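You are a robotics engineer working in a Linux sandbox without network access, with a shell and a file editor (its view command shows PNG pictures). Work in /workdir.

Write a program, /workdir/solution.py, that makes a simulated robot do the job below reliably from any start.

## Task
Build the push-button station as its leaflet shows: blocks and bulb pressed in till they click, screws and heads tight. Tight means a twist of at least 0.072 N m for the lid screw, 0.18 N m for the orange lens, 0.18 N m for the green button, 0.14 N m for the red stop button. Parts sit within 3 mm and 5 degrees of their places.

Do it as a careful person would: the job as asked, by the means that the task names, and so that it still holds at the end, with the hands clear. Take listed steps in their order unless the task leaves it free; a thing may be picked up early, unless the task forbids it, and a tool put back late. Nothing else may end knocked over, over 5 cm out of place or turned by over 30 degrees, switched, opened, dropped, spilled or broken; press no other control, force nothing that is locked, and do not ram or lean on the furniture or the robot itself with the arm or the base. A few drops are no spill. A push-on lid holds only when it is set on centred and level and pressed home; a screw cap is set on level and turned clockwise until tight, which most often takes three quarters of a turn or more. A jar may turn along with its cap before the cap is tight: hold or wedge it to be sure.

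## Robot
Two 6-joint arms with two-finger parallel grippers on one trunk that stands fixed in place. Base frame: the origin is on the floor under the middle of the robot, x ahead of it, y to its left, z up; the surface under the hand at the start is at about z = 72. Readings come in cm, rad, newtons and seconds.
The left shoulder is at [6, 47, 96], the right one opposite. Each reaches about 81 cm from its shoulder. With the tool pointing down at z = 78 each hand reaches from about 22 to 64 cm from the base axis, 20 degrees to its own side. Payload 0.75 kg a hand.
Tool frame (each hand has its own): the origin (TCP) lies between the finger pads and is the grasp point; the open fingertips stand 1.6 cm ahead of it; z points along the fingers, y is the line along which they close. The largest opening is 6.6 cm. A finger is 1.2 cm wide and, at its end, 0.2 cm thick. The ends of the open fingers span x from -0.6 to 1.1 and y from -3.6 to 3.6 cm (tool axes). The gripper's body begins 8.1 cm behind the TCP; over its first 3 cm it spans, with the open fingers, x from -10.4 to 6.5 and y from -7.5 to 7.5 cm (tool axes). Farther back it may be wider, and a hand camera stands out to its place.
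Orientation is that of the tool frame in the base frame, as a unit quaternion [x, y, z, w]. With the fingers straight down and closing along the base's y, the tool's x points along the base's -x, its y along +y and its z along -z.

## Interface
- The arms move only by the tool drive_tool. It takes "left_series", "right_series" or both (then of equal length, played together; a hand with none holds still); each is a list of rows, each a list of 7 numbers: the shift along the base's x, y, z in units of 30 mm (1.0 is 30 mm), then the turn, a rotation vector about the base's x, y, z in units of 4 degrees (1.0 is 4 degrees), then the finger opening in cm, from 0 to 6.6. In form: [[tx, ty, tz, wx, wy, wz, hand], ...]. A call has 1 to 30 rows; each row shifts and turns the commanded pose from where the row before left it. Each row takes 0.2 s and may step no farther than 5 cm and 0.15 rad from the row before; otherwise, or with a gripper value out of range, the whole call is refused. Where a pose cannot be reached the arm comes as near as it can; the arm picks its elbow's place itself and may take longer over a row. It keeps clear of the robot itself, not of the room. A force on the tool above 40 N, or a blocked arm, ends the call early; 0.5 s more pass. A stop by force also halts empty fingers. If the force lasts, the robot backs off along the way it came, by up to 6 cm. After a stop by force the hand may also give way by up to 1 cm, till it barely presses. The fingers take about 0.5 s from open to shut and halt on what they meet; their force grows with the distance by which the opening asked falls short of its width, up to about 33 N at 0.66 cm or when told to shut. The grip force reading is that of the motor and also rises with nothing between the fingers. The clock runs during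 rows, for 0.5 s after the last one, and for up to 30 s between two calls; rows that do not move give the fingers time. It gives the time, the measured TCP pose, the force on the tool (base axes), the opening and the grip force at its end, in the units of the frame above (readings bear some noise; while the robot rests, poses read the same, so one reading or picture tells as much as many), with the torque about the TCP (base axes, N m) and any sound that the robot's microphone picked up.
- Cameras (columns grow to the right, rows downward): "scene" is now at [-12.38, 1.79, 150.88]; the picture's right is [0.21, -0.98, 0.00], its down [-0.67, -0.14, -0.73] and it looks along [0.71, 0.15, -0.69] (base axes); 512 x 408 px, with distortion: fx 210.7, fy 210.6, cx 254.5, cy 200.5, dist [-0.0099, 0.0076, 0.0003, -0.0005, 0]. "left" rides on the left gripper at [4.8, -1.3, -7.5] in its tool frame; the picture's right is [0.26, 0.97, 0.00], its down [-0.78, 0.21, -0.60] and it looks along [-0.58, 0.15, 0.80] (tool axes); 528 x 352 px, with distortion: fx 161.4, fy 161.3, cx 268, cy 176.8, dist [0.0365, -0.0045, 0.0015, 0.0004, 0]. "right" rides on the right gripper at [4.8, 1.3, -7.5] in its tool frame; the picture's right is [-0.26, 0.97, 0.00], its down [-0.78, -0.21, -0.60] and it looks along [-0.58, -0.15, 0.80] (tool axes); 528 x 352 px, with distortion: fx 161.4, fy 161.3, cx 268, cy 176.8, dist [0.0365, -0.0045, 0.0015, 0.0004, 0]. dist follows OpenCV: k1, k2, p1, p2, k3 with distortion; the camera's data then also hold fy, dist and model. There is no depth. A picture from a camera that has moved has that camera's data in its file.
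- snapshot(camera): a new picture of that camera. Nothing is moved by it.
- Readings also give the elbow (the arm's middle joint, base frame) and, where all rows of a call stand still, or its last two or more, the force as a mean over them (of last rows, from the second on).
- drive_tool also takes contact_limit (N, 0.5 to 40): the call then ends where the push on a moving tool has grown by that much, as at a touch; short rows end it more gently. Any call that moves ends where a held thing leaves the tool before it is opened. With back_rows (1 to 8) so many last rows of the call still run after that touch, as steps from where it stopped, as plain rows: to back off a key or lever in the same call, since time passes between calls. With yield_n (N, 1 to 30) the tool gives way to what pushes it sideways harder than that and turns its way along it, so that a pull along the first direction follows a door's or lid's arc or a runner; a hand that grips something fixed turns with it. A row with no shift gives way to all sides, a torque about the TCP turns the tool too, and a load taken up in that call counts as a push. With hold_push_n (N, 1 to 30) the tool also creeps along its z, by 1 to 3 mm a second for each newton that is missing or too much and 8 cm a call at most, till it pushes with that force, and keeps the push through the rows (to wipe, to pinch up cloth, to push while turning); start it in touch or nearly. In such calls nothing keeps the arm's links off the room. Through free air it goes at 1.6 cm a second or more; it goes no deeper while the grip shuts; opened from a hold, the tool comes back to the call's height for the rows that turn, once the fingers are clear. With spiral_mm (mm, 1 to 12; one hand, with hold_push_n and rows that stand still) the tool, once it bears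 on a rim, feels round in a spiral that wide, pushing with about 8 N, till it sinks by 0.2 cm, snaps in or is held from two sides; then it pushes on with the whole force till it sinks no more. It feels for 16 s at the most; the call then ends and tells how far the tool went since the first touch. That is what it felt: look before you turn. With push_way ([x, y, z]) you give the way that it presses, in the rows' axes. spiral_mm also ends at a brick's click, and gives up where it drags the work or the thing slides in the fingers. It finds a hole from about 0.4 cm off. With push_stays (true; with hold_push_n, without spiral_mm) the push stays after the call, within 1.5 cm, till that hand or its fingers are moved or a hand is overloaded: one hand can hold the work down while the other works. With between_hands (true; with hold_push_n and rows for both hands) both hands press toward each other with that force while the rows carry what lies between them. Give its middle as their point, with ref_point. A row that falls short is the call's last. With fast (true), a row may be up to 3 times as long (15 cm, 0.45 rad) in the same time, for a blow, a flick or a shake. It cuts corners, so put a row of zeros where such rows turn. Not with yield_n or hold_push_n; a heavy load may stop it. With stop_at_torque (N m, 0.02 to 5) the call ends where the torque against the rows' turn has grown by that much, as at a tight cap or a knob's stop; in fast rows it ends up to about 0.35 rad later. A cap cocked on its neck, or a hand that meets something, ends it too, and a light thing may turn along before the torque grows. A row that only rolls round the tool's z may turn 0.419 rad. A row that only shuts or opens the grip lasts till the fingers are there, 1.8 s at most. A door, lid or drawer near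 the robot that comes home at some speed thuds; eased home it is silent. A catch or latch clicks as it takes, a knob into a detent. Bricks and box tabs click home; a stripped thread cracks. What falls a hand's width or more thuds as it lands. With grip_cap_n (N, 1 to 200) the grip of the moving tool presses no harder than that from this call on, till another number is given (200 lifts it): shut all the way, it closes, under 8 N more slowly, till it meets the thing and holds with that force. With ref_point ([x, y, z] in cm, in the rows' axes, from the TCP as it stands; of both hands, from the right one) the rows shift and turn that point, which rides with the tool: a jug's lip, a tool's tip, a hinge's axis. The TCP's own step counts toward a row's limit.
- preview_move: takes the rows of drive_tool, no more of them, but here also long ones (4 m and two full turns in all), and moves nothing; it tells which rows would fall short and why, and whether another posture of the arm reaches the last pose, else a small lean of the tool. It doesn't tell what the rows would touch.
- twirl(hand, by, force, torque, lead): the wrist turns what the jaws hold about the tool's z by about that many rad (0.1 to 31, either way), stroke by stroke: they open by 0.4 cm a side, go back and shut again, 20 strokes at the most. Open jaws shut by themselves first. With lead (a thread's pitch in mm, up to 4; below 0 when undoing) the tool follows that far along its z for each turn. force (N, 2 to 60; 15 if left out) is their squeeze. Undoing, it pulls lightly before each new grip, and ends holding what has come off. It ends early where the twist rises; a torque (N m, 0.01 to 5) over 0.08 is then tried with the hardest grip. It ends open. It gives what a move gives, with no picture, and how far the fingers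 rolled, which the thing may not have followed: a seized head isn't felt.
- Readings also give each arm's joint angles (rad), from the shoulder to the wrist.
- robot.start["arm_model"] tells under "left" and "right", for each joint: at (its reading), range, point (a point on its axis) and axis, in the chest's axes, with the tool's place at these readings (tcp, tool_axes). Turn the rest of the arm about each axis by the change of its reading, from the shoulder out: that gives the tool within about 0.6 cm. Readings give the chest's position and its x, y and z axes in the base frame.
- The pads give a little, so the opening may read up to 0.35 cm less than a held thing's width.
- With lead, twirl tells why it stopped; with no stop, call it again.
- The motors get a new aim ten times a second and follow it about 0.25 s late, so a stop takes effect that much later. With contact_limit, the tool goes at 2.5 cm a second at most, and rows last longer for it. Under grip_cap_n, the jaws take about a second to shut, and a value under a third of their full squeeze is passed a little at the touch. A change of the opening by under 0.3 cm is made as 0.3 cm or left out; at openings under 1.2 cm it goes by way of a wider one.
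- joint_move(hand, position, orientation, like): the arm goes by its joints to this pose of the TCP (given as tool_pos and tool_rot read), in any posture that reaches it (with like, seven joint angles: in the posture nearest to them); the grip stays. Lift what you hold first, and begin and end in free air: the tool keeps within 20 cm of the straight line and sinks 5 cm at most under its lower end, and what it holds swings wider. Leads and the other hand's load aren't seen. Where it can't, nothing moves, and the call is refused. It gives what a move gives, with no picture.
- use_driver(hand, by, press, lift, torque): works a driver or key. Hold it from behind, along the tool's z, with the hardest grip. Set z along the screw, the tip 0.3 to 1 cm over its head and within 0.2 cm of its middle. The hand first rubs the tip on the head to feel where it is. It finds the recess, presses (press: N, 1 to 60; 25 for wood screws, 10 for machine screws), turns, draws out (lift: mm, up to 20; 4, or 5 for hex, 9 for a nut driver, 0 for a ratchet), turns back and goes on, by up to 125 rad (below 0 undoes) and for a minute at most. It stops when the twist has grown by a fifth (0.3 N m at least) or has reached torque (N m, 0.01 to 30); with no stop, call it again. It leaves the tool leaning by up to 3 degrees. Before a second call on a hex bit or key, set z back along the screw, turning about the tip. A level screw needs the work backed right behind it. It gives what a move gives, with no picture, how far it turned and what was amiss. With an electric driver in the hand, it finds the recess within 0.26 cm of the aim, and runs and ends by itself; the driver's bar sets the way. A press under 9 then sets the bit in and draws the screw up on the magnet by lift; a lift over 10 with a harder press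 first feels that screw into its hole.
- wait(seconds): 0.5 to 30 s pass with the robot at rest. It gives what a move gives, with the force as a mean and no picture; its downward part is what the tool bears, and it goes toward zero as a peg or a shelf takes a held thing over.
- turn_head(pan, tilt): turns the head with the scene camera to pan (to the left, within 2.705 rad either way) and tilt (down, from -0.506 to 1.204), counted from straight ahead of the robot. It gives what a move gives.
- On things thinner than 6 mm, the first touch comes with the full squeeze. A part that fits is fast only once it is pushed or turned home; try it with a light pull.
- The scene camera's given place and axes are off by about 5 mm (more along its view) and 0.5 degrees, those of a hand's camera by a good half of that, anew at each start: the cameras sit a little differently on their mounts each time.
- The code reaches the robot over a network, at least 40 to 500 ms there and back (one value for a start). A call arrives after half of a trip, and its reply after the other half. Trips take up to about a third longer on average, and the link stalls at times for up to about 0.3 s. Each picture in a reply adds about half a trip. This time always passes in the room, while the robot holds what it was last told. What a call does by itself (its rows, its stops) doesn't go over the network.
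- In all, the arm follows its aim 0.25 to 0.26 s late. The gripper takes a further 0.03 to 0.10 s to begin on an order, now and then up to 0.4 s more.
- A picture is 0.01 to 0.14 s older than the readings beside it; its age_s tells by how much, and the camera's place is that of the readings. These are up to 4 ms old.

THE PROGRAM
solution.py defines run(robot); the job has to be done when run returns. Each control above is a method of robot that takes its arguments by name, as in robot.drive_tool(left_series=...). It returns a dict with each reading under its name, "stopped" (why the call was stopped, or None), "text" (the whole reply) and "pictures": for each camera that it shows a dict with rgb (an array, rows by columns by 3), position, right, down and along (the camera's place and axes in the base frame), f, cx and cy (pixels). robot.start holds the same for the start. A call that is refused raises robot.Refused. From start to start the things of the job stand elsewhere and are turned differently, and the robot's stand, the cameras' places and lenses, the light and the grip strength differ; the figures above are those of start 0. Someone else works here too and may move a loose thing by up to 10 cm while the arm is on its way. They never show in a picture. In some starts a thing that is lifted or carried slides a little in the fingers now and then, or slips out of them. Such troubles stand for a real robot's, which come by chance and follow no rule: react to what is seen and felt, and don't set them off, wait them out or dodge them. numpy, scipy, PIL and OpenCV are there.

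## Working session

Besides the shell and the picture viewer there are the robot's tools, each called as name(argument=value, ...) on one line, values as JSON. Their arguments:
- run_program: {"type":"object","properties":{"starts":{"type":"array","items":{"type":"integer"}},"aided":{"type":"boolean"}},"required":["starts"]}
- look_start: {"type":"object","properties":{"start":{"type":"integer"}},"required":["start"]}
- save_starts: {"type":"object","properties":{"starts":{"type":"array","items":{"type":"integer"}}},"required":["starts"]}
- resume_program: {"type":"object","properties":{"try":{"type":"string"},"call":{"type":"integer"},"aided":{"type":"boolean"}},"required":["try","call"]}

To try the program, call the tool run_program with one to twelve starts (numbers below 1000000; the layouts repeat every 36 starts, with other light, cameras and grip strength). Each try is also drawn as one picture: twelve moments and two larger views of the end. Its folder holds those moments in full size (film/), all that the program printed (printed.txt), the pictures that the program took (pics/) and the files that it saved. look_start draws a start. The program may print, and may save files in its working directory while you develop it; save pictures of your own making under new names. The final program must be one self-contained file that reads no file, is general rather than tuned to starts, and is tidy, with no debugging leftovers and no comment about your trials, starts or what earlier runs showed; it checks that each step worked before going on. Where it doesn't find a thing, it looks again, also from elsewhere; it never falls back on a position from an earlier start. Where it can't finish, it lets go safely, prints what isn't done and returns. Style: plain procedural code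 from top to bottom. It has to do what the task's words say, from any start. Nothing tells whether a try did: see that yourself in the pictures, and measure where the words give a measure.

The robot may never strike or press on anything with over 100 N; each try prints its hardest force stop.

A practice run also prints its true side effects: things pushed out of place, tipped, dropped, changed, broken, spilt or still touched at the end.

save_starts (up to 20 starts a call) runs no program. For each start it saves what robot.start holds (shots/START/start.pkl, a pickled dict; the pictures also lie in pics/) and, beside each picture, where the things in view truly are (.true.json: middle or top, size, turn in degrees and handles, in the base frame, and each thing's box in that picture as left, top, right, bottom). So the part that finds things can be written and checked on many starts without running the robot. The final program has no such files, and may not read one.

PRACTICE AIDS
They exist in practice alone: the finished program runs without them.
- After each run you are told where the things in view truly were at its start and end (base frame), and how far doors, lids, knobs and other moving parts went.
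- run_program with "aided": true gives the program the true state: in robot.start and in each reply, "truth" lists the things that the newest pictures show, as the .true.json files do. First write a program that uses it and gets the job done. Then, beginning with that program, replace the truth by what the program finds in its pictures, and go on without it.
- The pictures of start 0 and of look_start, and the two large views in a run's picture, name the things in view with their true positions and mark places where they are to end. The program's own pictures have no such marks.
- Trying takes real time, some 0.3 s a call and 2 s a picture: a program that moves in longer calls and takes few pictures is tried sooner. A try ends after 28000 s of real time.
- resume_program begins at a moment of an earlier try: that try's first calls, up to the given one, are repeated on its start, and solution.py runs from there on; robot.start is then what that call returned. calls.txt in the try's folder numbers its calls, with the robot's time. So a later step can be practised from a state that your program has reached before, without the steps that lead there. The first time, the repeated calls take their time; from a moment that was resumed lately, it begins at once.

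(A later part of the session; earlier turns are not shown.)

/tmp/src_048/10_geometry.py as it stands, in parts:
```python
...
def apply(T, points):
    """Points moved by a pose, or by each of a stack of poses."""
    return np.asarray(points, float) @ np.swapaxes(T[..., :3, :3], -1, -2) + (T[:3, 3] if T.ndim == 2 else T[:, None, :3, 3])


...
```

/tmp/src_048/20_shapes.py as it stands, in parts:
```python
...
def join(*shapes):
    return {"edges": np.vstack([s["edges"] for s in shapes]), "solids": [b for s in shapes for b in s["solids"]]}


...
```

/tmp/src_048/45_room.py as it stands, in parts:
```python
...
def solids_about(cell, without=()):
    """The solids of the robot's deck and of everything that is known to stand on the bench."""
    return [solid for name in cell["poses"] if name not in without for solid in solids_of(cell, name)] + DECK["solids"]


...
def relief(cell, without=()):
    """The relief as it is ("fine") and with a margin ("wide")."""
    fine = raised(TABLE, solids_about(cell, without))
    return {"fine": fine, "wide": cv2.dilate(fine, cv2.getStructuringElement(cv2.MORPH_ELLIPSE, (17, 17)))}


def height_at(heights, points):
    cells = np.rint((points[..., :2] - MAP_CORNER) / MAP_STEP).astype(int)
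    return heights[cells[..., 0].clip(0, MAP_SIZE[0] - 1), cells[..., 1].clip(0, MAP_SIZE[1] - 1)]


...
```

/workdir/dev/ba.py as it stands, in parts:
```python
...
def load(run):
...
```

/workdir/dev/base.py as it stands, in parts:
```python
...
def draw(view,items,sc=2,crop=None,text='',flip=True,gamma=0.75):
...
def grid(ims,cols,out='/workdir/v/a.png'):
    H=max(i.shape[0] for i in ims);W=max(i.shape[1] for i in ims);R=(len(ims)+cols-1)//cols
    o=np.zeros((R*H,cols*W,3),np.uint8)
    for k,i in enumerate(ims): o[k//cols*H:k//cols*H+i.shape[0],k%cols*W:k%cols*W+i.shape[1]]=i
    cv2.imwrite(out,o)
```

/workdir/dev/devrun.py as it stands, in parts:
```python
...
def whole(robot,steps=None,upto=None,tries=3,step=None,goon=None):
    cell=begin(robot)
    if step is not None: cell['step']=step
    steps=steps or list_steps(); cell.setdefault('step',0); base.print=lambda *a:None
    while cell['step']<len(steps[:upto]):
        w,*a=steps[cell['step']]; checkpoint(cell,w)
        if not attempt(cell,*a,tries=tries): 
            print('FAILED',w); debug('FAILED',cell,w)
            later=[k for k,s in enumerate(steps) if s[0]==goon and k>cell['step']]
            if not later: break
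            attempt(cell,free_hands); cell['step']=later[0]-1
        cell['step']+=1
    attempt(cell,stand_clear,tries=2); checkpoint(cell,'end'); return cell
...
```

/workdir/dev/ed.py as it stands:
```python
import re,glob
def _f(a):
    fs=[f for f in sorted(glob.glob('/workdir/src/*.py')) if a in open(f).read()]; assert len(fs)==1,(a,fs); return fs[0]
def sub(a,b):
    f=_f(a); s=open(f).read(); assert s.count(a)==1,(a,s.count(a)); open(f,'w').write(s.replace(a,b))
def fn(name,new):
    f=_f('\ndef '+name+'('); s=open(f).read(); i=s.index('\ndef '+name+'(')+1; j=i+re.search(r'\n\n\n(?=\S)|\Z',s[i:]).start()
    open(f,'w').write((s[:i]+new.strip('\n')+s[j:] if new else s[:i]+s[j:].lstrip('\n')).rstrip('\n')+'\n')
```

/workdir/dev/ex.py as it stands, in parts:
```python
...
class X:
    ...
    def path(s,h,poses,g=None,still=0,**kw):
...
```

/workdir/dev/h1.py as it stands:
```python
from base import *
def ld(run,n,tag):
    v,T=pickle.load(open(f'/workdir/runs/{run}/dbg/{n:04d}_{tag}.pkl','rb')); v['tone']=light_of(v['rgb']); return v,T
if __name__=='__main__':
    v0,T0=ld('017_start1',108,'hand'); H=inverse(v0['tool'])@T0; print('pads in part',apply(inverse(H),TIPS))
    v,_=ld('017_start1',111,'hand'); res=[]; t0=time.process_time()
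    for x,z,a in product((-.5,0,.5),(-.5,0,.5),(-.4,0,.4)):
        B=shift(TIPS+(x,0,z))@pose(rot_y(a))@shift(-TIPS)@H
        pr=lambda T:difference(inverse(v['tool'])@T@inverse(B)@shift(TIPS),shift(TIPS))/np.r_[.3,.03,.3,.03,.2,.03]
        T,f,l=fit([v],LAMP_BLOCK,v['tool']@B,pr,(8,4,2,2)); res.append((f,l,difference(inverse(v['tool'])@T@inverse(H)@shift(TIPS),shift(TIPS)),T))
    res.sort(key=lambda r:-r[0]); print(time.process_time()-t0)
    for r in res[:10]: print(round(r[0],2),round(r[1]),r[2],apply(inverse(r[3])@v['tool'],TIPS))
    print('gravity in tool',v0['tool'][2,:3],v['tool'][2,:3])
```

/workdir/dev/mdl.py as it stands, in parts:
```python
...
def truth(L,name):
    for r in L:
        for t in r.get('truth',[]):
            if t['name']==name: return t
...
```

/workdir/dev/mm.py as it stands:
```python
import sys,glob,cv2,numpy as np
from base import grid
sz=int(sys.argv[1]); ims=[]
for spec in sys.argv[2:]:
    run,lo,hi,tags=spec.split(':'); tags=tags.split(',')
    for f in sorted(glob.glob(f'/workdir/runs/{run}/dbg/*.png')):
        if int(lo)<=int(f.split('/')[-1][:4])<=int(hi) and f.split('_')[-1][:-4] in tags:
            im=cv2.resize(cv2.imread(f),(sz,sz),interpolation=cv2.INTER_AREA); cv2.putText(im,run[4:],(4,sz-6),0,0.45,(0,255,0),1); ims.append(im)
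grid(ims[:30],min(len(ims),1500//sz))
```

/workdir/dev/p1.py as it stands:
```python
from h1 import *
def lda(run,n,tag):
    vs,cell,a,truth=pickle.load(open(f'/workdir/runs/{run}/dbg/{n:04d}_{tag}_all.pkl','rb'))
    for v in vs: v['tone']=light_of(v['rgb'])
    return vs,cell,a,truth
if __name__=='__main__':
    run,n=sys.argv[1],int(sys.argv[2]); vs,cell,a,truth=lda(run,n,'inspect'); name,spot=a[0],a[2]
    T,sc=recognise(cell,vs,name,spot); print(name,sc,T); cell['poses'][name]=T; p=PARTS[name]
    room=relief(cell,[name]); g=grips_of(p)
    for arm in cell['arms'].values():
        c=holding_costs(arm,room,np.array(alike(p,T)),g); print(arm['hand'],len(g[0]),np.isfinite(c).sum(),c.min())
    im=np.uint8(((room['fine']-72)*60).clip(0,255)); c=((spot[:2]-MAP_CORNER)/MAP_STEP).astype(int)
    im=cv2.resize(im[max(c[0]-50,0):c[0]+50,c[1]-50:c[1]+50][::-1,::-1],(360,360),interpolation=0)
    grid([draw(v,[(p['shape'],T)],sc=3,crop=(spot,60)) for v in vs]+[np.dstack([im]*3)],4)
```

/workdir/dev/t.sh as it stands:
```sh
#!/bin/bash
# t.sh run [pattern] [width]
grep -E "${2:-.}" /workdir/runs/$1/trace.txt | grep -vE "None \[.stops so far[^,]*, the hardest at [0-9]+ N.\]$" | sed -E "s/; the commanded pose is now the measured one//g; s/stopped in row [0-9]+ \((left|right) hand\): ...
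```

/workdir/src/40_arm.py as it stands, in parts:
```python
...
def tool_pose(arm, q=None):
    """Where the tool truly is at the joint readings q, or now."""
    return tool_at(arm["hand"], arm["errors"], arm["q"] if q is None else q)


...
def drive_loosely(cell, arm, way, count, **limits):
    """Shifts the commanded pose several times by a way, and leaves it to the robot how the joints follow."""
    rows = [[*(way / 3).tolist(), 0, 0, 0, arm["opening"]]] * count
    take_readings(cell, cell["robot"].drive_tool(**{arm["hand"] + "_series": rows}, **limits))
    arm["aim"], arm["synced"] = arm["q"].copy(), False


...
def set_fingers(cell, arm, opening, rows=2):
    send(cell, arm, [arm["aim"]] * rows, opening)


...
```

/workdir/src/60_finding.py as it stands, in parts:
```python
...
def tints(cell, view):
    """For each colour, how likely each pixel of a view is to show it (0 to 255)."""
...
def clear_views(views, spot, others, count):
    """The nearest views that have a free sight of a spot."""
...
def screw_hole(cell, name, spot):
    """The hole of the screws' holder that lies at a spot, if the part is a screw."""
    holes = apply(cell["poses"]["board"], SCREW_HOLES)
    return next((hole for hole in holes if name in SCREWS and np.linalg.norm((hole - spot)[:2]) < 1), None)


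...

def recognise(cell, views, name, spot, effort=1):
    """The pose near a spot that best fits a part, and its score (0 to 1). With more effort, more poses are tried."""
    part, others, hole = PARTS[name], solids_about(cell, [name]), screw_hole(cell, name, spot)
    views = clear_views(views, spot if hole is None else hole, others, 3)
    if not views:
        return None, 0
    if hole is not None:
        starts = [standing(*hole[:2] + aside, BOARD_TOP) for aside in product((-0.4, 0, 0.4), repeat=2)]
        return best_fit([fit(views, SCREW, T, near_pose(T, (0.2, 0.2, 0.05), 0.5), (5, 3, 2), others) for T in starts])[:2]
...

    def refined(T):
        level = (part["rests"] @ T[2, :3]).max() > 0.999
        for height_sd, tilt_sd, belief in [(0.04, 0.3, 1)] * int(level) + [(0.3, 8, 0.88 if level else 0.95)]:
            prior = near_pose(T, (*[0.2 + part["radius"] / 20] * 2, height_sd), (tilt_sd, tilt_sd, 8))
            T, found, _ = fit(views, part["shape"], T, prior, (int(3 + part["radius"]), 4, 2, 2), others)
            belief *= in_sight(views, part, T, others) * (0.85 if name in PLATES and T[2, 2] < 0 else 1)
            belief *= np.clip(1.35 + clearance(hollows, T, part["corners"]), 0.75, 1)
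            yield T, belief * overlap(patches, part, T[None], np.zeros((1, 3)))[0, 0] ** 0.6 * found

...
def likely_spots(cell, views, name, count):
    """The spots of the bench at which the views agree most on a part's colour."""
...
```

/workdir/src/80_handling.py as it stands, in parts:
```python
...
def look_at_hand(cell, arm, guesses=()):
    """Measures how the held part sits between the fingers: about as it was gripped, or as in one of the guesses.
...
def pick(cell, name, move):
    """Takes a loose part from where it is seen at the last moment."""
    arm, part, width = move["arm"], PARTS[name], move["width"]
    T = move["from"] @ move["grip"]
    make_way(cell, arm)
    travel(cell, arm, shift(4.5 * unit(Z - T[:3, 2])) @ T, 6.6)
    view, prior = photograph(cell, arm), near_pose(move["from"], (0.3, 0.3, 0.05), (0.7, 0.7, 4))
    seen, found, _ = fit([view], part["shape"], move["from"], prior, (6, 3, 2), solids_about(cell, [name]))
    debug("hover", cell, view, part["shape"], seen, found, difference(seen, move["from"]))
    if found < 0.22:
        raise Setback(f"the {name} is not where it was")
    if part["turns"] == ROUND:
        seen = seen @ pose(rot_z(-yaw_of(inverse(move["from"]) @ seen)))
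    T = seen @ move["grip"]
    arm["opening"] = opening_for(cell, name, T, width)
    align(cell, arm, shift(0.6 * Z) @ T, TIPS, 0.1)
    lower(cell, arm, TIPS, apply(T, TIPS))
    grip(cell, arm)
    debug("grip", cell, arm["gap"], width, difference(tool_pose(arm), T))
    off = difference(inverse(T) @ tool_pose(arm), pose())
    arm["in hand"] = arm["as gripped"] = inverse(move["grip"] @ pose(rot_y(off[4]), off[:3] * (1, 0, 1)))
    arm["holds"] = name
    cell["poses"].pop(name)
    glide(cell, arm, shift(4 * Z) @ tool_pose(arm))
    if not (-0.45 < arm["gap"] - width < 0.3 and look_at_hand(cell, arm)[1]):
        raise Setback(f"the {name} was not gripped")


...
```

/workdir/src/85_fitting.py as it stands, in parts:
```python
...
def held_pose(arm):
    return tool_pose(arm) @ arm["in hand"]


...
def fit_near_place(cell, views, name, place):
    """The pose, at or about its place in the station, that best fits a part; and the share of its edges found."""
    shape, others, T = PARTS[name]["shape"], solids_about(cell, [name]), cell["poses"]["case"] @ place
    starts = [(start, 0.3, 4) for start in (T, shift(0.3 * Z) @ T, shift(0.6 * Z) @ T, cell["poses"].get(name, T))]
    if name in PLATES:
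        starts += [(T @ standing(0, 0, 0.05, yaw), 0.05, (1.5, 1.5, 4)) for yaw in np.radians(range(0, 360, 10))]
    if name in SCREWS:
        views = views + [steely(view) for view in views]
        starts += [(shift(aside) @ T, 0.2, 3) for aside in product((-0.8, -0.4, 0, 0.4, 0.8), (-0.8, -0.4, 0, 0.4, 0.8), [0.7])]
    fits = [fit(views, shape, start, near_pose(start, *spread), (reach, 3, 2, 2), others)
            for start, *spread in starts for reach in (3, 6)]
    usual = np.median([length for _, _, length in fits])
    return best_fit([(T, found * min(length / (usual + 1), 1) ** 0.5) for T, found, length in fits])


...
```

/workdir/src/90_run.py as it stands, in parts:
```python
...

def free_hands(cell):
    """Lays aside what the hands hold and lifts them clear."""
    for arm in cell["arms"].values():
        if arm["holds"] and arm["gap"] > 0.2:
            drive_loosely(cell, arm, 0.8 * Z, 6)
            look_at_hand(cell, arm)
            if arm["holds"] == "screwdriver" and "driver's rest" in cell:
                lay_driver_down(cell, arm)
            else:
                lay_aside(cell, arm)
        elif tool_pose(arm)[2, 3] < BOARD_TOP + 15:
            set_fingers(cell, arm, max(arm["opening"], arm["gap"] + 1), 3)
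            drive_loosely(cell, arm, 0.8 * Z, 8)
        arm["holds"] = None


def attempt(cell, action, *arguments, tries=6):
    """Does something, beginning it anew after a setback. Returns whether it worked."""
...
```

View /workdir/v/a.png

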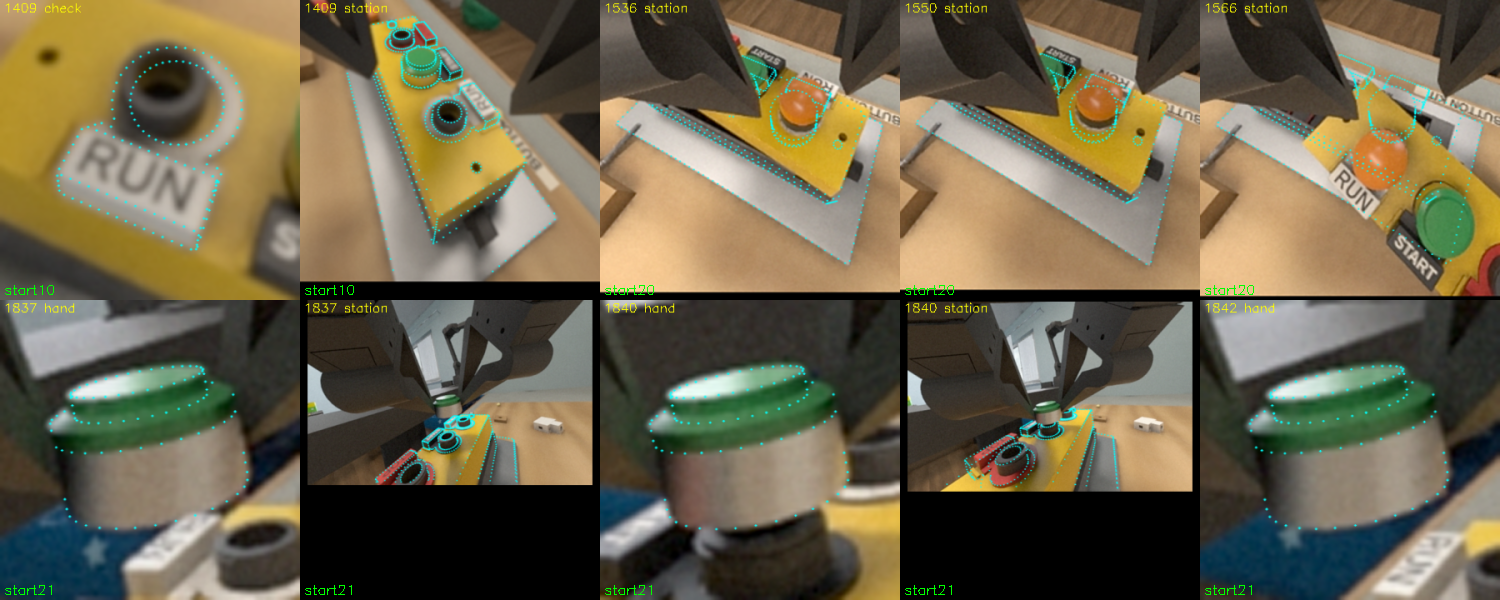

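```bash
cd /workdir && cat > dev/w.sh <<'EOF'
#!/bin/bash
# w.sh run lo hi [exclude] [width]
echo "== $1"; /workdir/dev/t.sh $1 . ${5:-130} | awk -F'[[ ]' -v a=$2 -v b=$3 '$2>=a && $2<=b' | grep -vE "\] (${4:-station|hover|aligned|gripped})" | sed -E 's/ [0-9]+s\]/]/'
EOF
chmod +x dev/w.sh; dev/w.sh 049_start17 670 890; dev/w.sh 049_start17 1490 1760; dev/w.sh 049_start10 405 730; cd dev; python - <<'EOF'
from p1 import *
for run,pat,nm in (('049_start17','15??','orange'),('049_start17','07??','screwdriver'),('049_start10','0[45]??','lid screw')):
    f=sorted(glob.glob(f'/workdir/runs/{run}/dbg/{pat}_survey_all.pkl'))[-1]; vs,cell,a,truth=lda(run,int(os.path.basename(f)[:4]),'survey')
    print(f,{k:(v['centre'],v['yaw']) for k,v in truth.items() if nm in k}, cell['poses']['case'][:3,3])
EOF
python mm.py 300 049_start17:740:790:inspect,hover,hand
```

```text
== 049_start17
[670] grip 3.24 3.27 [.102 -.01 .024 .002 .004 .001]
[672] hand .609 [.037 -.056 .1 .004 -.003 .001] 3.24
[672] slant [.005 .858 .] [-.763 .002 -.646] [13.326 -.082 11.508] 3.24
[675] INJECTED screwdriver [41.827 -13.023 74.575]
[675] SETBACK injected drop
[739] survey .77
[745] inspect screwdriver .467 [44.516 -22.264 74.164]
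[745] PLAN screwdriver right True 3.27 [-.073 .271 -.96] [.005 .292 -.956]
[754] grip 2.83 3.27 [-.067 .077 .02 .006 -.01 .005]
[756] hand .499 [.041 -.007 -.122 .031 -.023 .005] 2.83
[758] hand .514 [.006 .008 -.001 -.01 .005 .006] 2.83
[773] inspect screwdriver .422 [50.09 -30.144 74.274]
[773] drivergrip 1.038 .867
[786] grip 2.82 3.27 [.187 .06 .039 .014 -.005 -.004]
[787] SETBACK the screwdriver was not gripped
[789] hand .605 [.099 .012 -.322 -.001 -.013 -.005] 2.82
[789] slant [.002 -.011 -.002] [-.748 .003 -.664] [13.071 -.045 11.355] 2.82
[792] hand .566 [-.026 -.043 .062 -.022 .012 -.011] 2.82
[863] survey .731
[869] inspect screwdriver .424 [50.224 -30.241 74.152]
[869] drivergrip 1.259 1.206
[880] grip 2.81 3.27 [-.145 .012 .039 .001 -.003 -.]
[881] SETBACK the screwdriver was not gripped
[883] hand .51 [.004 -.014 -.21 .024 -.015 .028] 2.81
[883] slant [-.012 .334 .015] [-.934 -.018 -.357] [16.201 .326 6.288] 2.81
[890] stood [.365 .23 -.015] [44. . 72.89] [-1. -.6 5.1]
== 049_start17
[1491] hand .757 [-.035 -.031 .067 .011 -.049 .005] 2.81
[1493] ['heard: thud, thud, thud']
[1494] INJECTED orange lens [31.371 -10.311 82.349]
[1494] SETBACK injected drop
[1503] check white plate .795 [.028 .012 .04 .007 .001 -.013]
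[1564] survey .69
[1570] inspect orange lens 0 [56.285 3.34 74.375]
[1577] inspect orange lens 0 [26.929 -29.849 74.375]
[1584] inspect orange lens 0 [61.79 3.781 73.485]
[1584] SETBACK the orange lens was not found
[1648] survey .685
[1654] check white plate .797 [.029 .006 .039 .004 .001 -.014]
[1661] inspect orange lens 0 [56.298 2.739 74.375]
[1668] inspect orange lens 0 [26.444 -29.941 74.375]
[1674] inspect orange lens 0 [28.923 -31.968 74.375]
[1735] survey .683
[1741] inspect orange lens 0 [26.418 -29.863 74.375]
[1748] inspect orange lens 0 [56.272 3.321 74.375]
[1754] inspect orange lens 0 [61.777 3.763 73.485]
[1754] SETBACK the orange lens was not found
== 049_start10
[407] INJECTED left screw [35.401 -6.285 81.236]
[407] SETBACK injected drop
[471] survey .765
[477] inspect left screw .311 [41.964 -12.62 73.226]
[483] inspect left screw .148 [42.485 -25.956 75.9]
[483] PLAN left screw right False .86 [-.109 .199 -.974] [.059 .22 -.974]
[492] grip .79 .86 [-.08 -.051 -.001 -. -.004 -.011]
[494] hand .468 [.023 -.003 -.064 -.004 .01 -.018] .79
[496] hand .449 [-.081 -.008 .065 .003 -.063 .005] .79
[511] inspect left screw .19 [30.169 7.196 73.178]
[572] survey .757
[578] inspect left screw .127 [42.191 -26.313 74.892]
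[585] inspect left screw 0 [30.278 8.674 73.352]
[585] SETBACK the left screw was not found
[649] survey .763
[655] inspect left screw .141 [42.204 -26.253 74.898]
[716] survey .766
[722] inspect left screw .141 [42.167 -26.278 74.916]
[722] SETBACK the left screw was not found
/workdir/runs/049_start17/dbg/1564_survey_all.pkl {'orange lens': ([-20.2, -8.8, 6.0], 91.0)} [32.375 -9.84  72.9  ]
/workdir/runs/049_start17/dbg/0739_survey_all.pkl {'red screwdriver': ([44.4, -21.9, 74.2], 109.0)} [32.358 -9.804 72.9  ]
/workdir/runs/049_start10/dbg/0572_survey_all.pkl {'lid screw-22': ([42.4, -21.8, 78.9], -89.0), 'lid screw-26': ([42.5, -26.3, 78.9], -89.0), 'lid screw-18': ([33.5, -17.5, 78.0], -73.0), 'lid screw-7': ([35.1, -6.7, 83.4], -64.0), 'lid screw-13': ([41.8, -12.9, 77.2], 34.0), 'lid screw7': ([30.1, 6.9, 73.2], -11.0)} [33.538 -9.528 72.9  ]
```

View /workdir/v/a.png

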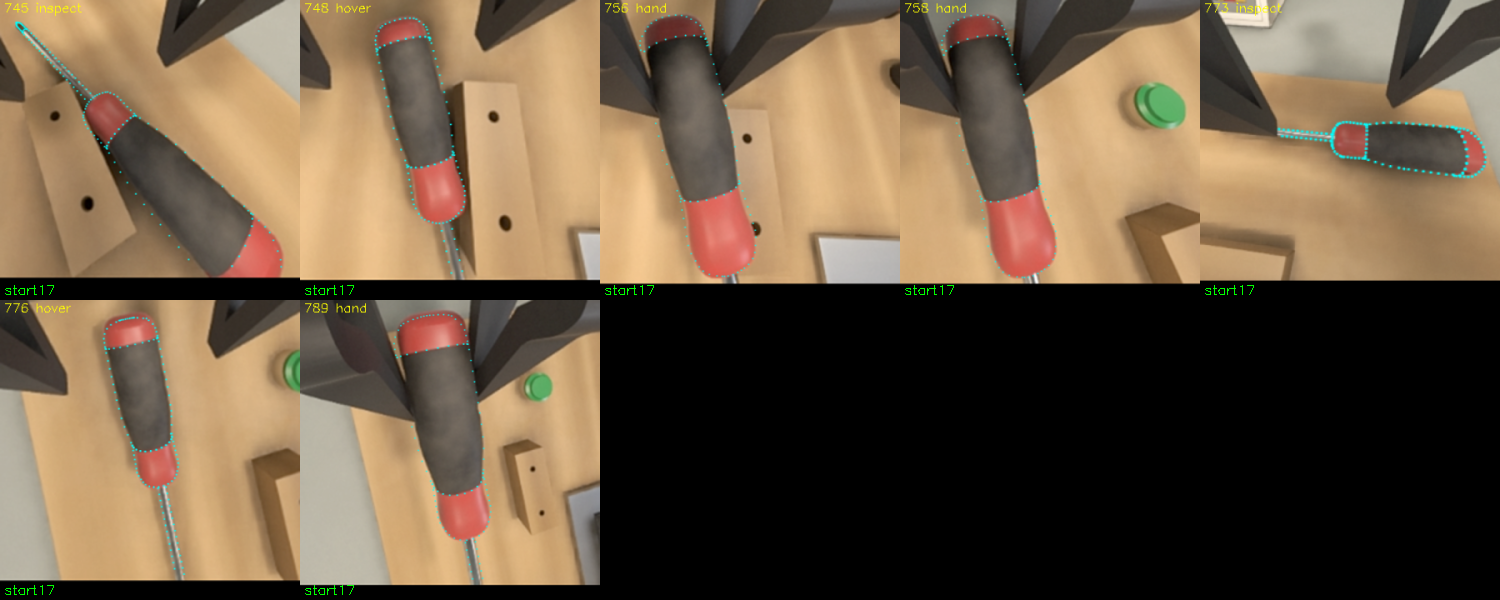

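```bash
cd /workdir && for s in "3 436 700" "7 338 640" "13 389 945" "19 428 800" "21 392 1130"; do set -- $s; dev/w.sh 049_start$1 $2 $3 "station|hover|aligned|gripped|survey|CHECK" 100 | awk '/\] lower/{n++; if(n>2 && n%6) next} /\] hand/{h++; if(h>3) next} /\] PLAN/{h=0;n=0} {print}' | sed -E 's/(left|right) screw //' | head -42; done
```

```text
== 049_start3
[436] INJECTED [44.647 -12.541 78.37]
[436] SETBACK injected drop
[506] inspect .194 [46.782 -12.016 74.906]
[506] PLAN right True .86 [.001 .001 -1.] [. . -1.]
[514] grip .75 .86 [-.113 -.031 .002 .003 -.006 .002]
[516] hand .613 [.188 -.073 .009 .047 .064 .002] .75
[518] hand .243 [-.064 .065 .024 -.031 -.177 -.004] .74
[520] hand .707 [.144 -.014 .017 .036 .338 .007] .74
[524] SETBACK the has slid in the fingers
[605] inspect .416 [47.735 -23.691 73.206]
[605] PLAN right False .86 [-.106 -.052 -.993] [.119 . -.993]
[613] grip .79 .86 [-.066 -.035 -.08 .009 -.007 .002]
[615] hand .773 [.005 -.03 .042 .019 -.006 -.006] .79
[618] hand .729 [-.078 .017 -.014 -.03 -.171 .015] .79
[620] hand .802 [.016 .007 -.015 -.021 .042 .005] .79
[638] inspect .417 [37.071 4.162 73.31]
[638] PLAN right True .86 [.599 .021 -.8] [.766 -.002 -.643]
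[647] grip .79 .86 [.039 .094 .035 .008 -.002 -.]
[649] hand .434 [-.087 .02 -.005 -.001 -.008 .001] .79
[652] hand .455 [.004 -.021 -.056 .009 .027 .007] .79
[655] hand .352 [.048 .038 .074 -.013 -.02 -.012] .78
[661] lower .39 [.007 -.042 3.23 .011 -.003 -.003] [. .4 1.4]
[675] sunk .857 [.048 -.028 .557] [-.6 -1.5 5.1]
[685] check .562 [.078 .055 .281 .013 -.007 -.005]
[692] inspect black plate .546 [47.376 28.904 73.353]
[692] PLAN black plate left False 3.06 [-.007 .003 -1.] [-. -. -1.]
== 049_start7
[338] INJECTED [36.891 -8.161 79.952]
[338] SETBACK injected drop
[408] inspect .301 [39.993 -8.766 73.234]
[408] PLAN right False 3.062 [-.22 .262 -.94] rough
[416] grip .0 3.062 [.008 -.014 .057 .005 -.006 -.002]
[417] SETBACK the was not gripped
[488] inspect .378 [39.904 -8.14 73.236]
[488] PLAN right False .86 [.087 -.211 -.974] [.197 .114 -.974]
[497] grip .78 .86 [-.074 -.062 -.09 .008 -.002 .007]
[499] hand .768 [-.201 -.01 .113 .056 -.447 -.044] .78
[499] SETBACK the has slid in the fingers
[501] hand .731 [.023 .011 -.01 -.004 .014 -.004] .78
[580] inspect .399 [41.642 -21.967 73.179]
[589] inspect .281 [68.433 19.096 72.462]
[589] PLAN right True .86 [-.538 -.263 -.801] [-.382 .664 -.643]
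[600] grip .78 .86 [.071 -.121 -.091 -. .001 -.]
[602] hand .667 [.037 -.005 -.039 .004 -.087 .029] .78
[604] hand .675 [-.022 .021 .033 -.008 .019 -.016] .78
[607] hand .783 [-.053 -.008 -.02 -.015 -.208 .009] .78
[612] lower .033 [-.089 .173 3.587 .007 -.008 -.] [1.1 -.2 4.2]
[626] lower .362 [-.057 .06 3.258 . -.008 -.] [.5 1.4 .4]
[640] sunk .808 [-.099 .078 .508] [-.3 -2.4 5.4]
== 049_start13
[389] INJECTED [37.078 -20.595 82.413]
[389] SETBACK injected drop
[459] inspect .498 [46.345 -15.977 74.855]
[459] PLAN right True .86 [-.001 -. -1.] [. . -1.]
[469] grip .79 .86 [-.004 .014 -.078 .006 -.01 -.002]
[471] hand .858 [-.02 .029 -.028 .002 -.056 .003] .79
[473] hand .798 [-.017 -.016 .008 .013 -.01 -.002] .79
[475] hand .734 [.018 -.022 .02 -.003 .016 -.002] .79
[487] lower .168 [-.154 -.066 3.452 .003 -.005 .001] [-.6 -.3 4.7]
[502] lower .148 [.049 .095 3.472 .007 -.007 .004] [-.4 -.4 5.4]
[511] SETBACK the has slid in the fingers
[593] inspect .363 [47.984 -23.039 73.198]
[600] inspect .17 [46.42 -11.595 75.9]
[600] PLAN right False .86 [-.118 -.039 -.992] [.119 . -.993]
[608] grip .79 .86 [-.237 .192 -.043 .003 -.009 .026]
[610] hand .757 [.031 -.062 .123 .008 -.069 -.054] .79
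[613] hand .761 [-.04 .005 .036 .021 -.084 -.008] .79
[628] inspect .428 [36.014 4.124 73.187]
[628] PLAN right True .86 [.599 .035 -.8] [-.766 .01 -.643]
[641] grip .79 .86 [.01 .527 .072 -.001 -.012 .022]
[643] hand .373 [-.232 .027 -.037 .017 -.051 .023] .79
[645] hand .313 [.199 .013 -.002 -.017 .034 -.019] .79
[647] hand .607 [-.156 .011 -.013 .031 .079 .02] .79
[653] lower -.124 [-.011 -.067 3.744 .009 .003 .019] [-.2 -3.6 7.4]
[664] lower -.051 [.027 -.023 3.671 .017 .002 .018] [2.1 -1.2 6.4]
[717] lower .022 [-.085 -.022 3.598 .023 -.006 .023] [-.5 .2 6.1]
[729] sunk 3.389 [.17 -.085 3.089] [-1.3 -.9 5.]
[769] SETBACK the did not go in
[850] inspect .398 [35.94 4.286 73.222]
[852] ['right hand out of reach, approached as far as the arm can: row 23 (row 23: joint 6 at 
[852] SETBACK the right arm stopped: out of reach
[922] inspect .434 [36.067 4.439 73.013]
[922] PLAN right True .86 [.729 .02 -.684] [-.46 -.448 -.766]
[932] grip .78 .86 [.118 .254 .075 .014 -.005 -.001]
[934] hand .36 [-.074 .026 -.025 -.004 .017 -.001] .78
[936] hand .505 [-.031 -.031 -.007 .045 .009 .034] .78
[941] hand .473 [.035 .029 .033 -.031 -.081 -.024] .79
[943] SETBACK the right hand has met something on its way down
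[943] FAILED set the in
== 049_start19
[428] INJECTED [44.465 -19.511 78.733]
[428] SETBACK injected drop
[498] inspect .331 [45.223 -17.209 73.]
[505] inspect .152 [74.63 23.404 72.462]
[505] PLAN right False .86 [.017 .053 -.998] [-.053 .014 -.998]
[519] grip .8 .86 [.021 .03 .014 .004 -.011 -.004]
[521] hand .56 [.029 -.007 -.051 .018 .102 .048] .8
[523] hand .659 [-.036 . .022 -.02 -.047 -.023] .8
[540] inspect .502 [38.352 -29.91 73.177]
[540] PLAN right True .86 [.704 -.187 -.686] [-.447 .462 -.766]
[549] grip .8 .86 [-.037 .001 .071 -.003 . -.006]
[551] hand .449 [-.058 .069 .015 -.005 .002 .002] .8
[552] the held thing left the tool [' the held thing left the tool']
[552] SETBACK the right arm stopped: the held thing left the tool
[622] inspect .301 [37.624 -20.085 80.14]
[629] inspect .155 [73.105 22.919 72.462]
[629] PLAN right False 4.022 [-. -. -1.] rough
[638] grip 2.51 4.022 [-.147 .206 -.059 .004 -.004 -.]
[639] SETBACK the was not gripped
[641] hand .102 [-.047 -.004 -.031 .008 .024 -.015] .8
[644] SETBACK the right hand has met something on its way down
[646] hand .14 [.019 .021 .049 -.015 -.036 .029] .8
[723] inspect .391 [38.289 -32.014 73.242]
[729] inspect .394 [37.107 -30.532 73.352]
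[735] inspect .134 [47.105 -26.229 75.9]
[735] PLAN right False .86 [.036 -.044 -.998] [-.053 .014 -.998]
[745] grip .8 .86 [.126 .008 .045 -. -.01 -.002]
[747] hand .674 [.034 -.002 -.056 -.01 .189 -.038] .8
[749] hand .657 [.029 .001 -.012 .002 .088 .006] .8
[765] inspect .44 [38.736 -29.606 73.252]
[765] PLAN right True .86 [.699 -.203 -.686] [-.442 .467 -.766]
[774] grip .76 .86 [.084 .195 .034 .001 -.004 -.001]
[776] hand .345 [-.068 -.011 -.03 .012 -.054 .01] .76
[778] hand .364 [.052 -.044 .065 -.007 -.03 -.01] .76
[780] hand .703 [.02 -.004 .019 .017 .096 .014] .76
[786] lower .429 [.028 .016 3.191 .012 -.012 -.005] [-.3 . .6]
[798] sunk .966 [-.058 -.013 .666] [-1. -1.7 4.2]
== 049_start21
[392] INJECTED [36.848 -12.3 79.62]
[392] SETBACK injected drop
[462] inspect .294 [39.253 -11.748 73.438]
[469] inspect .173 [66.376 12.199 72.462]
[476] inspect .191 [41.875 -26.501 75.9]
[476] PLAN right False .86 [-.208 -.054 -.977] [. .227 -.974]
[485] grip .25 .86 [.042 -.065 .007 .011 -.013 .001]
[486] SETBACK the was not gripped
[488] hand .321 [-.021 .016 -.006 -. .009 -.003] .25
[568] inspect .343 [44.466 -11.618 73.195]
[574] inspect .208 [41.865 -26.487 75.9]
[574] PLAN right False .86 [.04 .037 -.999] [.039 -.039 -.998]
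[583] grip .78 .86 [-.025 -.021 -.063 .01 -.01 .004]
[585] hand .462 [.04 -.044 -.063 . -.008 .032] .78
[587] hand .427 [.021 .039 -.031 -.003 .05 -.009] .78
[603] inspect .406 [44.425 -10.575 73.293]
[603] PLAN right True .86 [-.521 .508 -.686] [-.56 .316 -.766]
[611] grip .79 .86 [.118 .049 .013 .009 -.007 .007]
[613] hand .414 [-.051 .041 -.004 -. .02 .003] .79
[615] hand .395 [.071 -.076 .061 .003 -.021 -.002] .79
[618] hand .447 [-.093 .061 -.085 .008 .031 .011] .79
[627] lower -.186 [-.01 .049 3.806 .004 -.001 .] [-1.8 -1.8 3.4]
[643] lower .023 [-.099 .126 3.597 .01 -.002 .002] [1.1 .1 5.3]
[680] sunk 2.035 [-.185 -.005 1.735] [-.8 -2.5 4.5]
[712] lower .274 [-.075 .062 3.346 .005 -.002 .003] [-.5 -.7 2.5]
[713] sunk 3.677 [-.204 .166 3.377] [-.3 . 4.2]
[776] sunk 3.463 [.02 .107 3.163] [-1.3 -1.1 4.2]
[777] SETBACK the did not go in
[983] inspect .45 [44.251 .239 73.21]
[983] PLAN right True .86 [-.263 .793 -.55] [-.441 .236 -.866]
[992] grip .78 .86 [.084 .142 .122 .008 -.008 .005]
[994] hand .343 [.001 .052 .005 .01 .003 .011] .78
[996] hand .473 [-.067 -.065 .01 -.007 -.017 -.01] .78
[998] hand .492 [.026 .015 -.017 .01 -.021 .007] .78
[1000] lower -.406 [-.035 -.011 4.026 .005 .009 .003] [.3 -.2 7.6]
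[1015] lower -.074 [.081 .077 3.694 .013 -.011 .002] [.1 .1 2.8]
[1062] lower .338 [.003 .216 3.282 .01 -.003 .004] [.8 -1.5 4.2]
[1062] sunk 3.502 [-.063 .232 3.202] [.8 -1.5 4.2]
[1082] sunk 3.563 [-.035 .025 3.263] [-.9 -.9 5.]
[1122] SETBACK the did not go in
```

```bash
cd /workdir && dev/w.sh 049_start13 469 525 "xxx" 120; cd dev; python mm.py 250 049_start13:471:515:hand
```

```text
== 049_start13
[469] grip .79 .86 [-.004 .014 -.078 .006 -.01 -.002]
[471] hand .858 [-.02 .029 -.028 .002 -.056 .003] .79
[473] hand .798 [-.017 -.016 .008 .013 -.01 -.002] .79
[473] station .715 [.009 -.01 .007 .002 -.004 .003]
[475] hand .734 [.018 -.022 .02 -.003 .016 -.002] .79
[475] station .732 [.016 .011 .01 .001 -.004 -.]
[485] aligned right screw 0 [-.13 -.048 3.623 .003 -.005 .001]
[487] lower .168 [-.154 -.066 3.452 .003 -.005 .001] [-.6 -.3 4.7]
[490] hand .791 [-.022 -.012 -.177 .034 -.043 .004] .79
[490] station .708 [-.01 -.017 .003 .003 .002 -.002]
[492] hand .85 [.129 .01 .038 -.027 .15 -.] .79
[492] station .714 [-.018 .008 .007 .002 .003 .]
[499] aligned right screw 1 [-.03 .024 3.844 .004 -.003 .003]
[502] lower .148 [.049 .095 3.472 .007 -.007 .004] [-.4 -.4 5.4]
[505] hand .582 [.226 .062 -.175 -.06 .313 .] .79
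[507] hand .809 [-.146 -.043 .033 .025 -.186 -.] .79
[509] hand .663 [-.157 -.017 -.036 .038 -.168 .002] .79
[511] hand .694 [.186 .043 -.053 -.043 .239 .001] .79
[511] SETBACK the right screw has slid in the fingers
[513] hand .55 [-.367 .005 -.086 -.013 -.43 .014] .79
```

View /workdir/v/a.png

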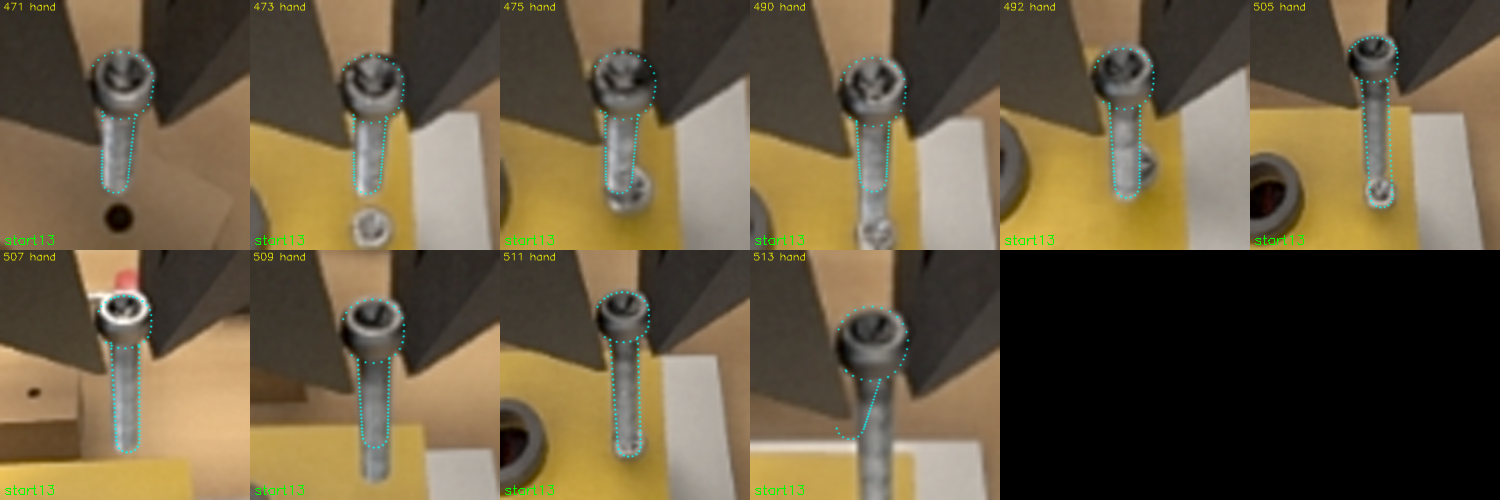

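```bash
cd /workdir/dev && cat > q5.py <<'EOF'
from p1 import *
ims=[]
vs,cell,a,truth=lda('049_start10',511,'inspect'); T=pickle.load(open('/workdir/runs/049_start10/dbg/0511_inspect.pkl','rb'))[1]
for v in vs:
    ims.append(draw(v,[(SCREW,T)],sc=3,crop=(a[2],41)))
for v in vs:
    ims.append(draw({**v,'rgb':np.dstack([tints(cell,v)['steel']]*3)},[],sc=3,crop=(a[2],41)))
for run,n,p in (('049_start10',572,(30.1,6.9,73.2)),('049_start6',698,(42.4,-18.5,75.6)),('049_start20',587,(38.5,-19,73.6)),('049_start1',535,(40.2,-23.1,73.2))):
    f=min(glob.glob(f'/workdir/runs/{run}/dbg/*_survey_all.pkl'),key=lambda f:abs(int(os.path.basename(f)[:4])-n))
    vs,cell,a,truth=lda(run,int(os.path.basename(f)[:4]),'survey'); p=np.array(p)
    cv=clear_views(vs,p,solids_about(cell,SCREWS),3)
    print(run,len(cv),[np.linalg.norm(v['camera'][:3,3]-p).round() for v in cv],np.array(likely_spots(cell,vs,'left screw',7)).round(0).tolist())
    cv=(cv*3)[:3]
    ims+=[draw(v,[],sc=5,crop=(p,25)) for v in cv]+[draw({**v,'rgb':np.dstack([tints(cell,v)['steel']]*3)},[],sc=5,crop=(p,25)) for v in cv]
grid(ims,6)
EOF
python q5.py
```

```text
049_start10 3 [np.float64(22.0), np.float64(24.0), np.float64(24.0)] [[27.0, -5.0, 73.0], [30.0, 9.0, 73.0], [30.0, 6.0, 73.0], [25.0, -37.0, 73.0], [58.0, 13.0, 73.0], [46.0, 38.0, 72.0], [70.0, 18.0, 72.0]]
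049_start6 3 [np.float64(24.0), np.float64(24.0), np.float64(48.0)] [[38.0, -21.0, 80.0], [31.0, -5.0, 73.0], [70.0, 22.0, 72.0], [45.0, -38.0, 73.0], [58.0, 38.0, 72.0], [44.0, 37.0, 73.0], [48.0, -38.0, 73.0]]
049_start20 3 [np.float64(27.0), np.float64(28.0), np.float64(31.0)] [[33.0, 34.0, 73.0], [39.0, -18.0, 73.0], [29.0, -7.0, 76.0], [55.0, 42.0, 72.0], [33.0, -17.0, 80.0], [29.0, -4.0, 76.0], [24.0, -32.0, 73.0]]
049_start1 3 [np.float64(25.0), np.float64(27.0), np.float64(31.0)] [[38.0, 23.0, 73.0], [61.0, 16.0, 72.0], [34.0, -18.0, 80.0], [25.0, -33.0, 73.0], [66.0, 10.0, 72.0], [70.0, 11.0, 72.0], [31.0, -1.0, 76.0]]
```

View /workdir/v/a.png

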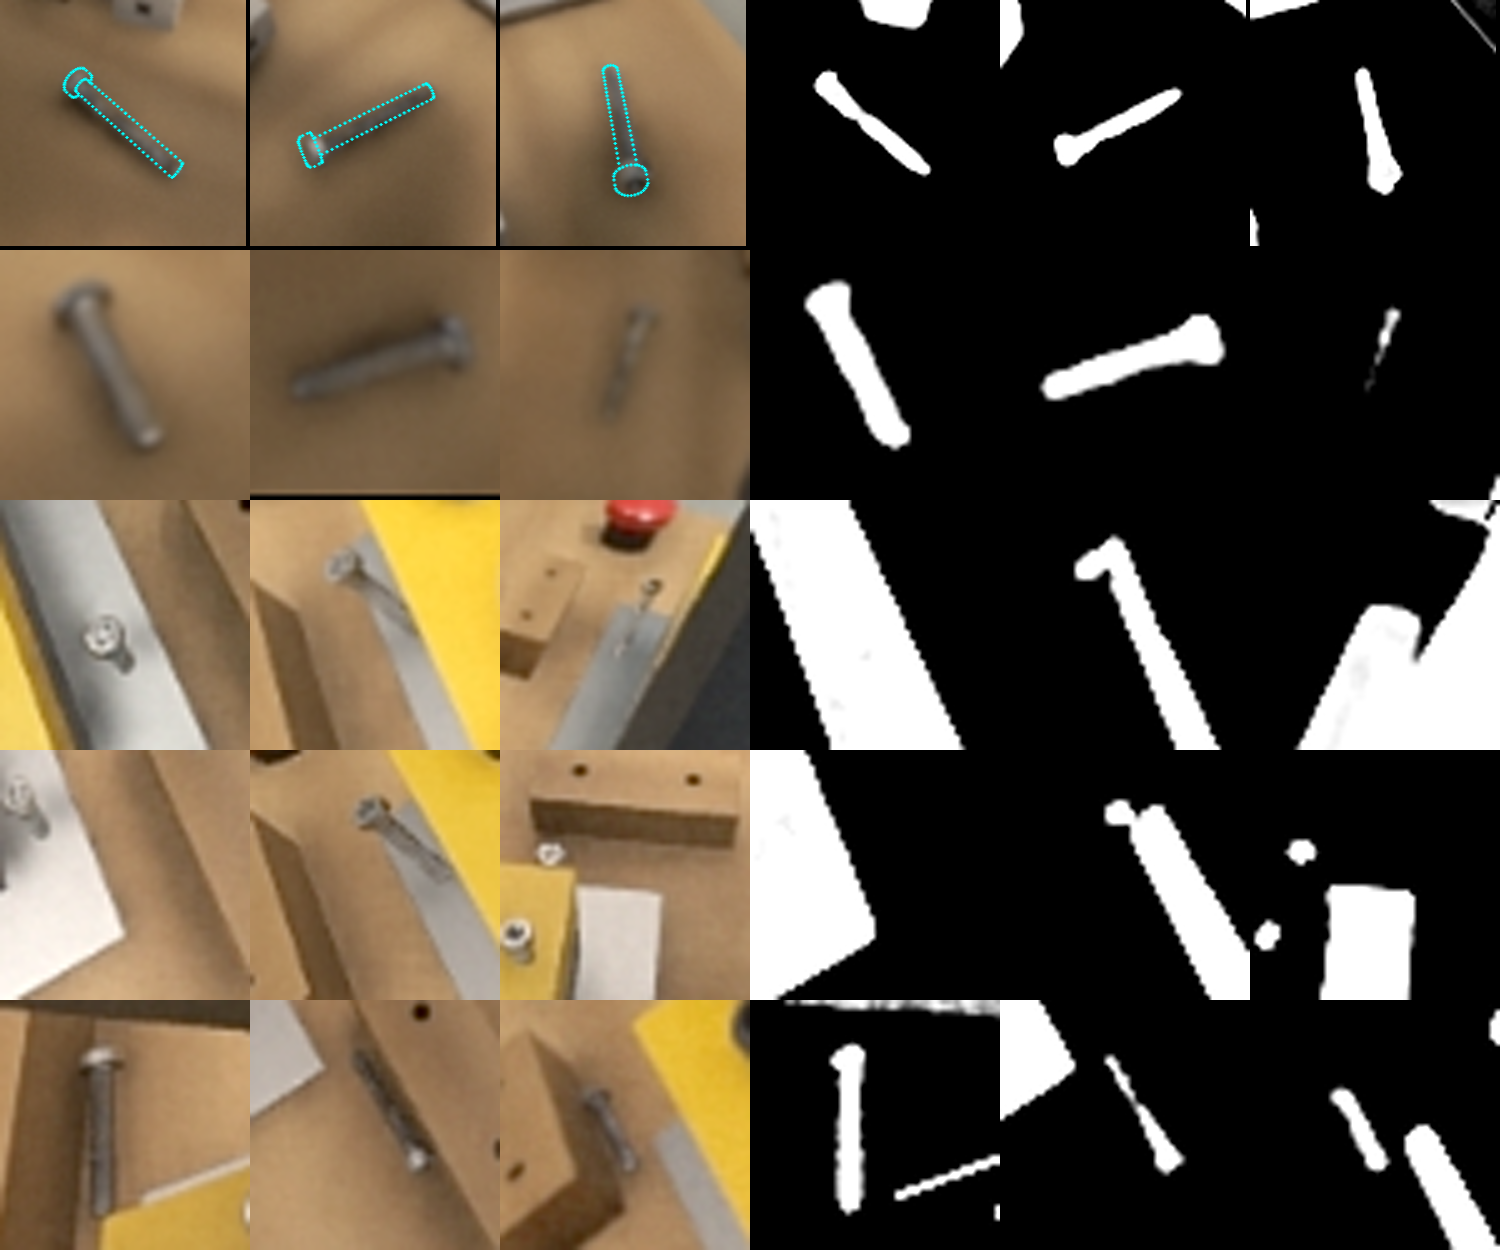

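```bash
cd /workdir/dev && cat > q6.py <<'EOF'
from p1 import *
for run in sorted(glob.glob('/workdir/runs/049_*'))[int(sys.argv[1])::2]:
    run=run.split('/')[-1]; out=[]
    for f in sorted(glob.glob(f'/workdir/runs/{run}/dbg/*_inspect_all.pkl')):
        n=int(os.path.basename(f)[:4]); vs,cell,a,truth=lda(run,n,'inspect'); name,old,spot=a[:3]
        if name not in SCREWS or screw_hole(cell,name,spot) is not None: continue
        T,sc=recognise(cell,vs,name,spot); T0=pickle.load(open(f.replace('_all',''),'rb'))[1]
        d=-1 if T is None else np.linalg.norm(apply(T,3.8*Z)-apply(T0,3.8*Z))
        out.append(f'{n}:({spot[0]:.0f},{spot[1]:.0f}) {old:.2f}>{sc:.2f} d{d:.2f}')
    print(run,' | '.join(out),flush=True)
EOF
cat > /tmp/e4.py <<'EOF'
import sys; sys.path.insert(0,'/workdir/dev')
from ed import *
sub('''    if not (-0.45 < arm["gap"] - width < 0.3''','''    if not (-0.35 - part["creep"] < arm["gap"] - width < 0.3''')
sub('''
    def refined(T):
''','''    if name in SCREWS:
        views = [steel_darkened(cell, view) for view in views]

    def refined(T):
''')
sub('''def recognise(cell''','''def steel_darkened(cell, view):
    """A view in which steel stands out against wood of the same brightness."""
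    steel = cv2.GaussianBlur(tints(cell, view)["steel"].astype(np.float32) / 255, (0, 0), 0.8)
    return {**view, "tone": view["tone"] * (1 - steel[..., None] * np.float32([0.5, 0, 0]))}


def recognise(cell''')
fn('free_hands','''
def free_hands(cell):
    """Lays aside what the hands hold and lifts them clear. What a hand has lost is first looked for beneath it."""
    for arm in cell["arms"].values():
        name = arm["holds"]
        if name and arm["gap"] > 0.2:
            drive_loosely(cell, arm, 0.8 * Z, 6)
            look_at_hand(cell, arm)
            (lay_driver_down if name == "screwdriver" and "driver's rest" in cell else lay_aside)(cell, arm)
            continue
        if name:
            spot, arm["holds"] = apply(held_pose(arm), PARTS[name]["middle"]), None
            cell["leads"][name] = [np.r_[spot[:2], height_at(relief(cell)["fine"], spot) + PARTS[name]["lying height"]]]
        if tool_pose(arm)[2, 3] < BOARD_TOP + 15:
            set_fingers(cell, arm, max(arm["opening"], arm["gap"] + 1), 3)
            drive_loosely(cell, arm, 0.8 * Z, 8)
''')
EOF
python /tmp/e4.py; (python q6.py 0 & python q6.py 1; wait)
```

```text
049_start10 477:(42,-13) 0.31>0.39 d0.09 | 511:(30,7) 0.19>0.24 d0.11 | 585:(30,9) 0.00>0.00 d-1.00 | 799:(30,9) 0.00>0.00 d-1.00 | 936:(30,7) 0.18>0.24 d0.10
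049_start14 398:(37,-6) 0.46>0.39 d0.09 | 427:(39,-29) 0.45>0.50 d0.01
049_start1 467:(66,10) 0.10>0.09 d0.32 | 474:(38,23) 0.00>0.00 d-1.00 | 617:(41,-23) 0.29>0.29 d0.02 | 696:(41,-23) 0.30>0.29 d0.08 | 714:(41,-23) 0.28>0.29 d0.02 | 918:(41,-23) 0.27>0.25 d0.07 | 997:(41,-23) 0.28>0.28 d3.67
049_start13 593:(48,-23) 0.36>0.43 d0.16 | 628:(36,4) 0.43>0.50 d0.05 | 850:(36,4) 0.40>0.50 d0.02 | 922:(36,4) 0.43>0.49 d0.05
049_start17 424:(39,-20) 0.39>0.00 d-1.00 | 431:(46,7) 0.00>0.00 d-1.00
049_start20 519:(33,34) 0.00>0.00 d-1.00 | 526:(39,-18) 0.00>0.00 d-1.00 | 754:(33,34) 0.00>0.00 d-1.00
049_start19 498:(45,-17) 0.33>0.40 d0.02 | 505:(75,23) 0.15>0.15 d0.07 | 540:(38,-30) 0.50>0.53 d0.03 | 622:(38,-20) 0.30>0.31 d0.01 | 629:(73,23) 0.16>0.15 d0.20 | 723:(38,-32) 0.39>0.45 d0.08 | 729:(37,-31) 0.39>0.43 d0.05 | 765:(39,-30) 0.44>0.47 d0.01
049_start3 605:(48,-24) 0.42>0.44 d0.03 | 638:(37,4) 0.42>0.50 d0.03
049_start7 408:(40,-9) 0.30>0.23 d0.21 | 488:(40,-8) 0.38>0.42 d0.03 | 580:(42,-22) 0.40>0.44 d0.01 | 589:(68,19) 0.28>0.28 d0.18
049_start21 462:(39,-12) 0.29>0.20 d1.03 | 469:(66,12) 0.17>0.16 d0.58 | 568:(44,-12) 0.34>0.41 d0.08 | 603:(44,-11) 0.41>0.46 d0.06 | 983:(44,0) 0.45>0.51 d0.02 | 1327:(43,0) 0.39>0.44 d0.03 | 1369:(40,19) 0.40>0.46 d0.04
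049_start6 993:(69,22) 0.15>0.15 d3.29 | 1073:(70,22) 0.14>0.13 d0.04 | 1156:(70,22) 0.15>0.14 d3.89
049_start9 540:(35,-17) 0.38>0.40 d0.05
```

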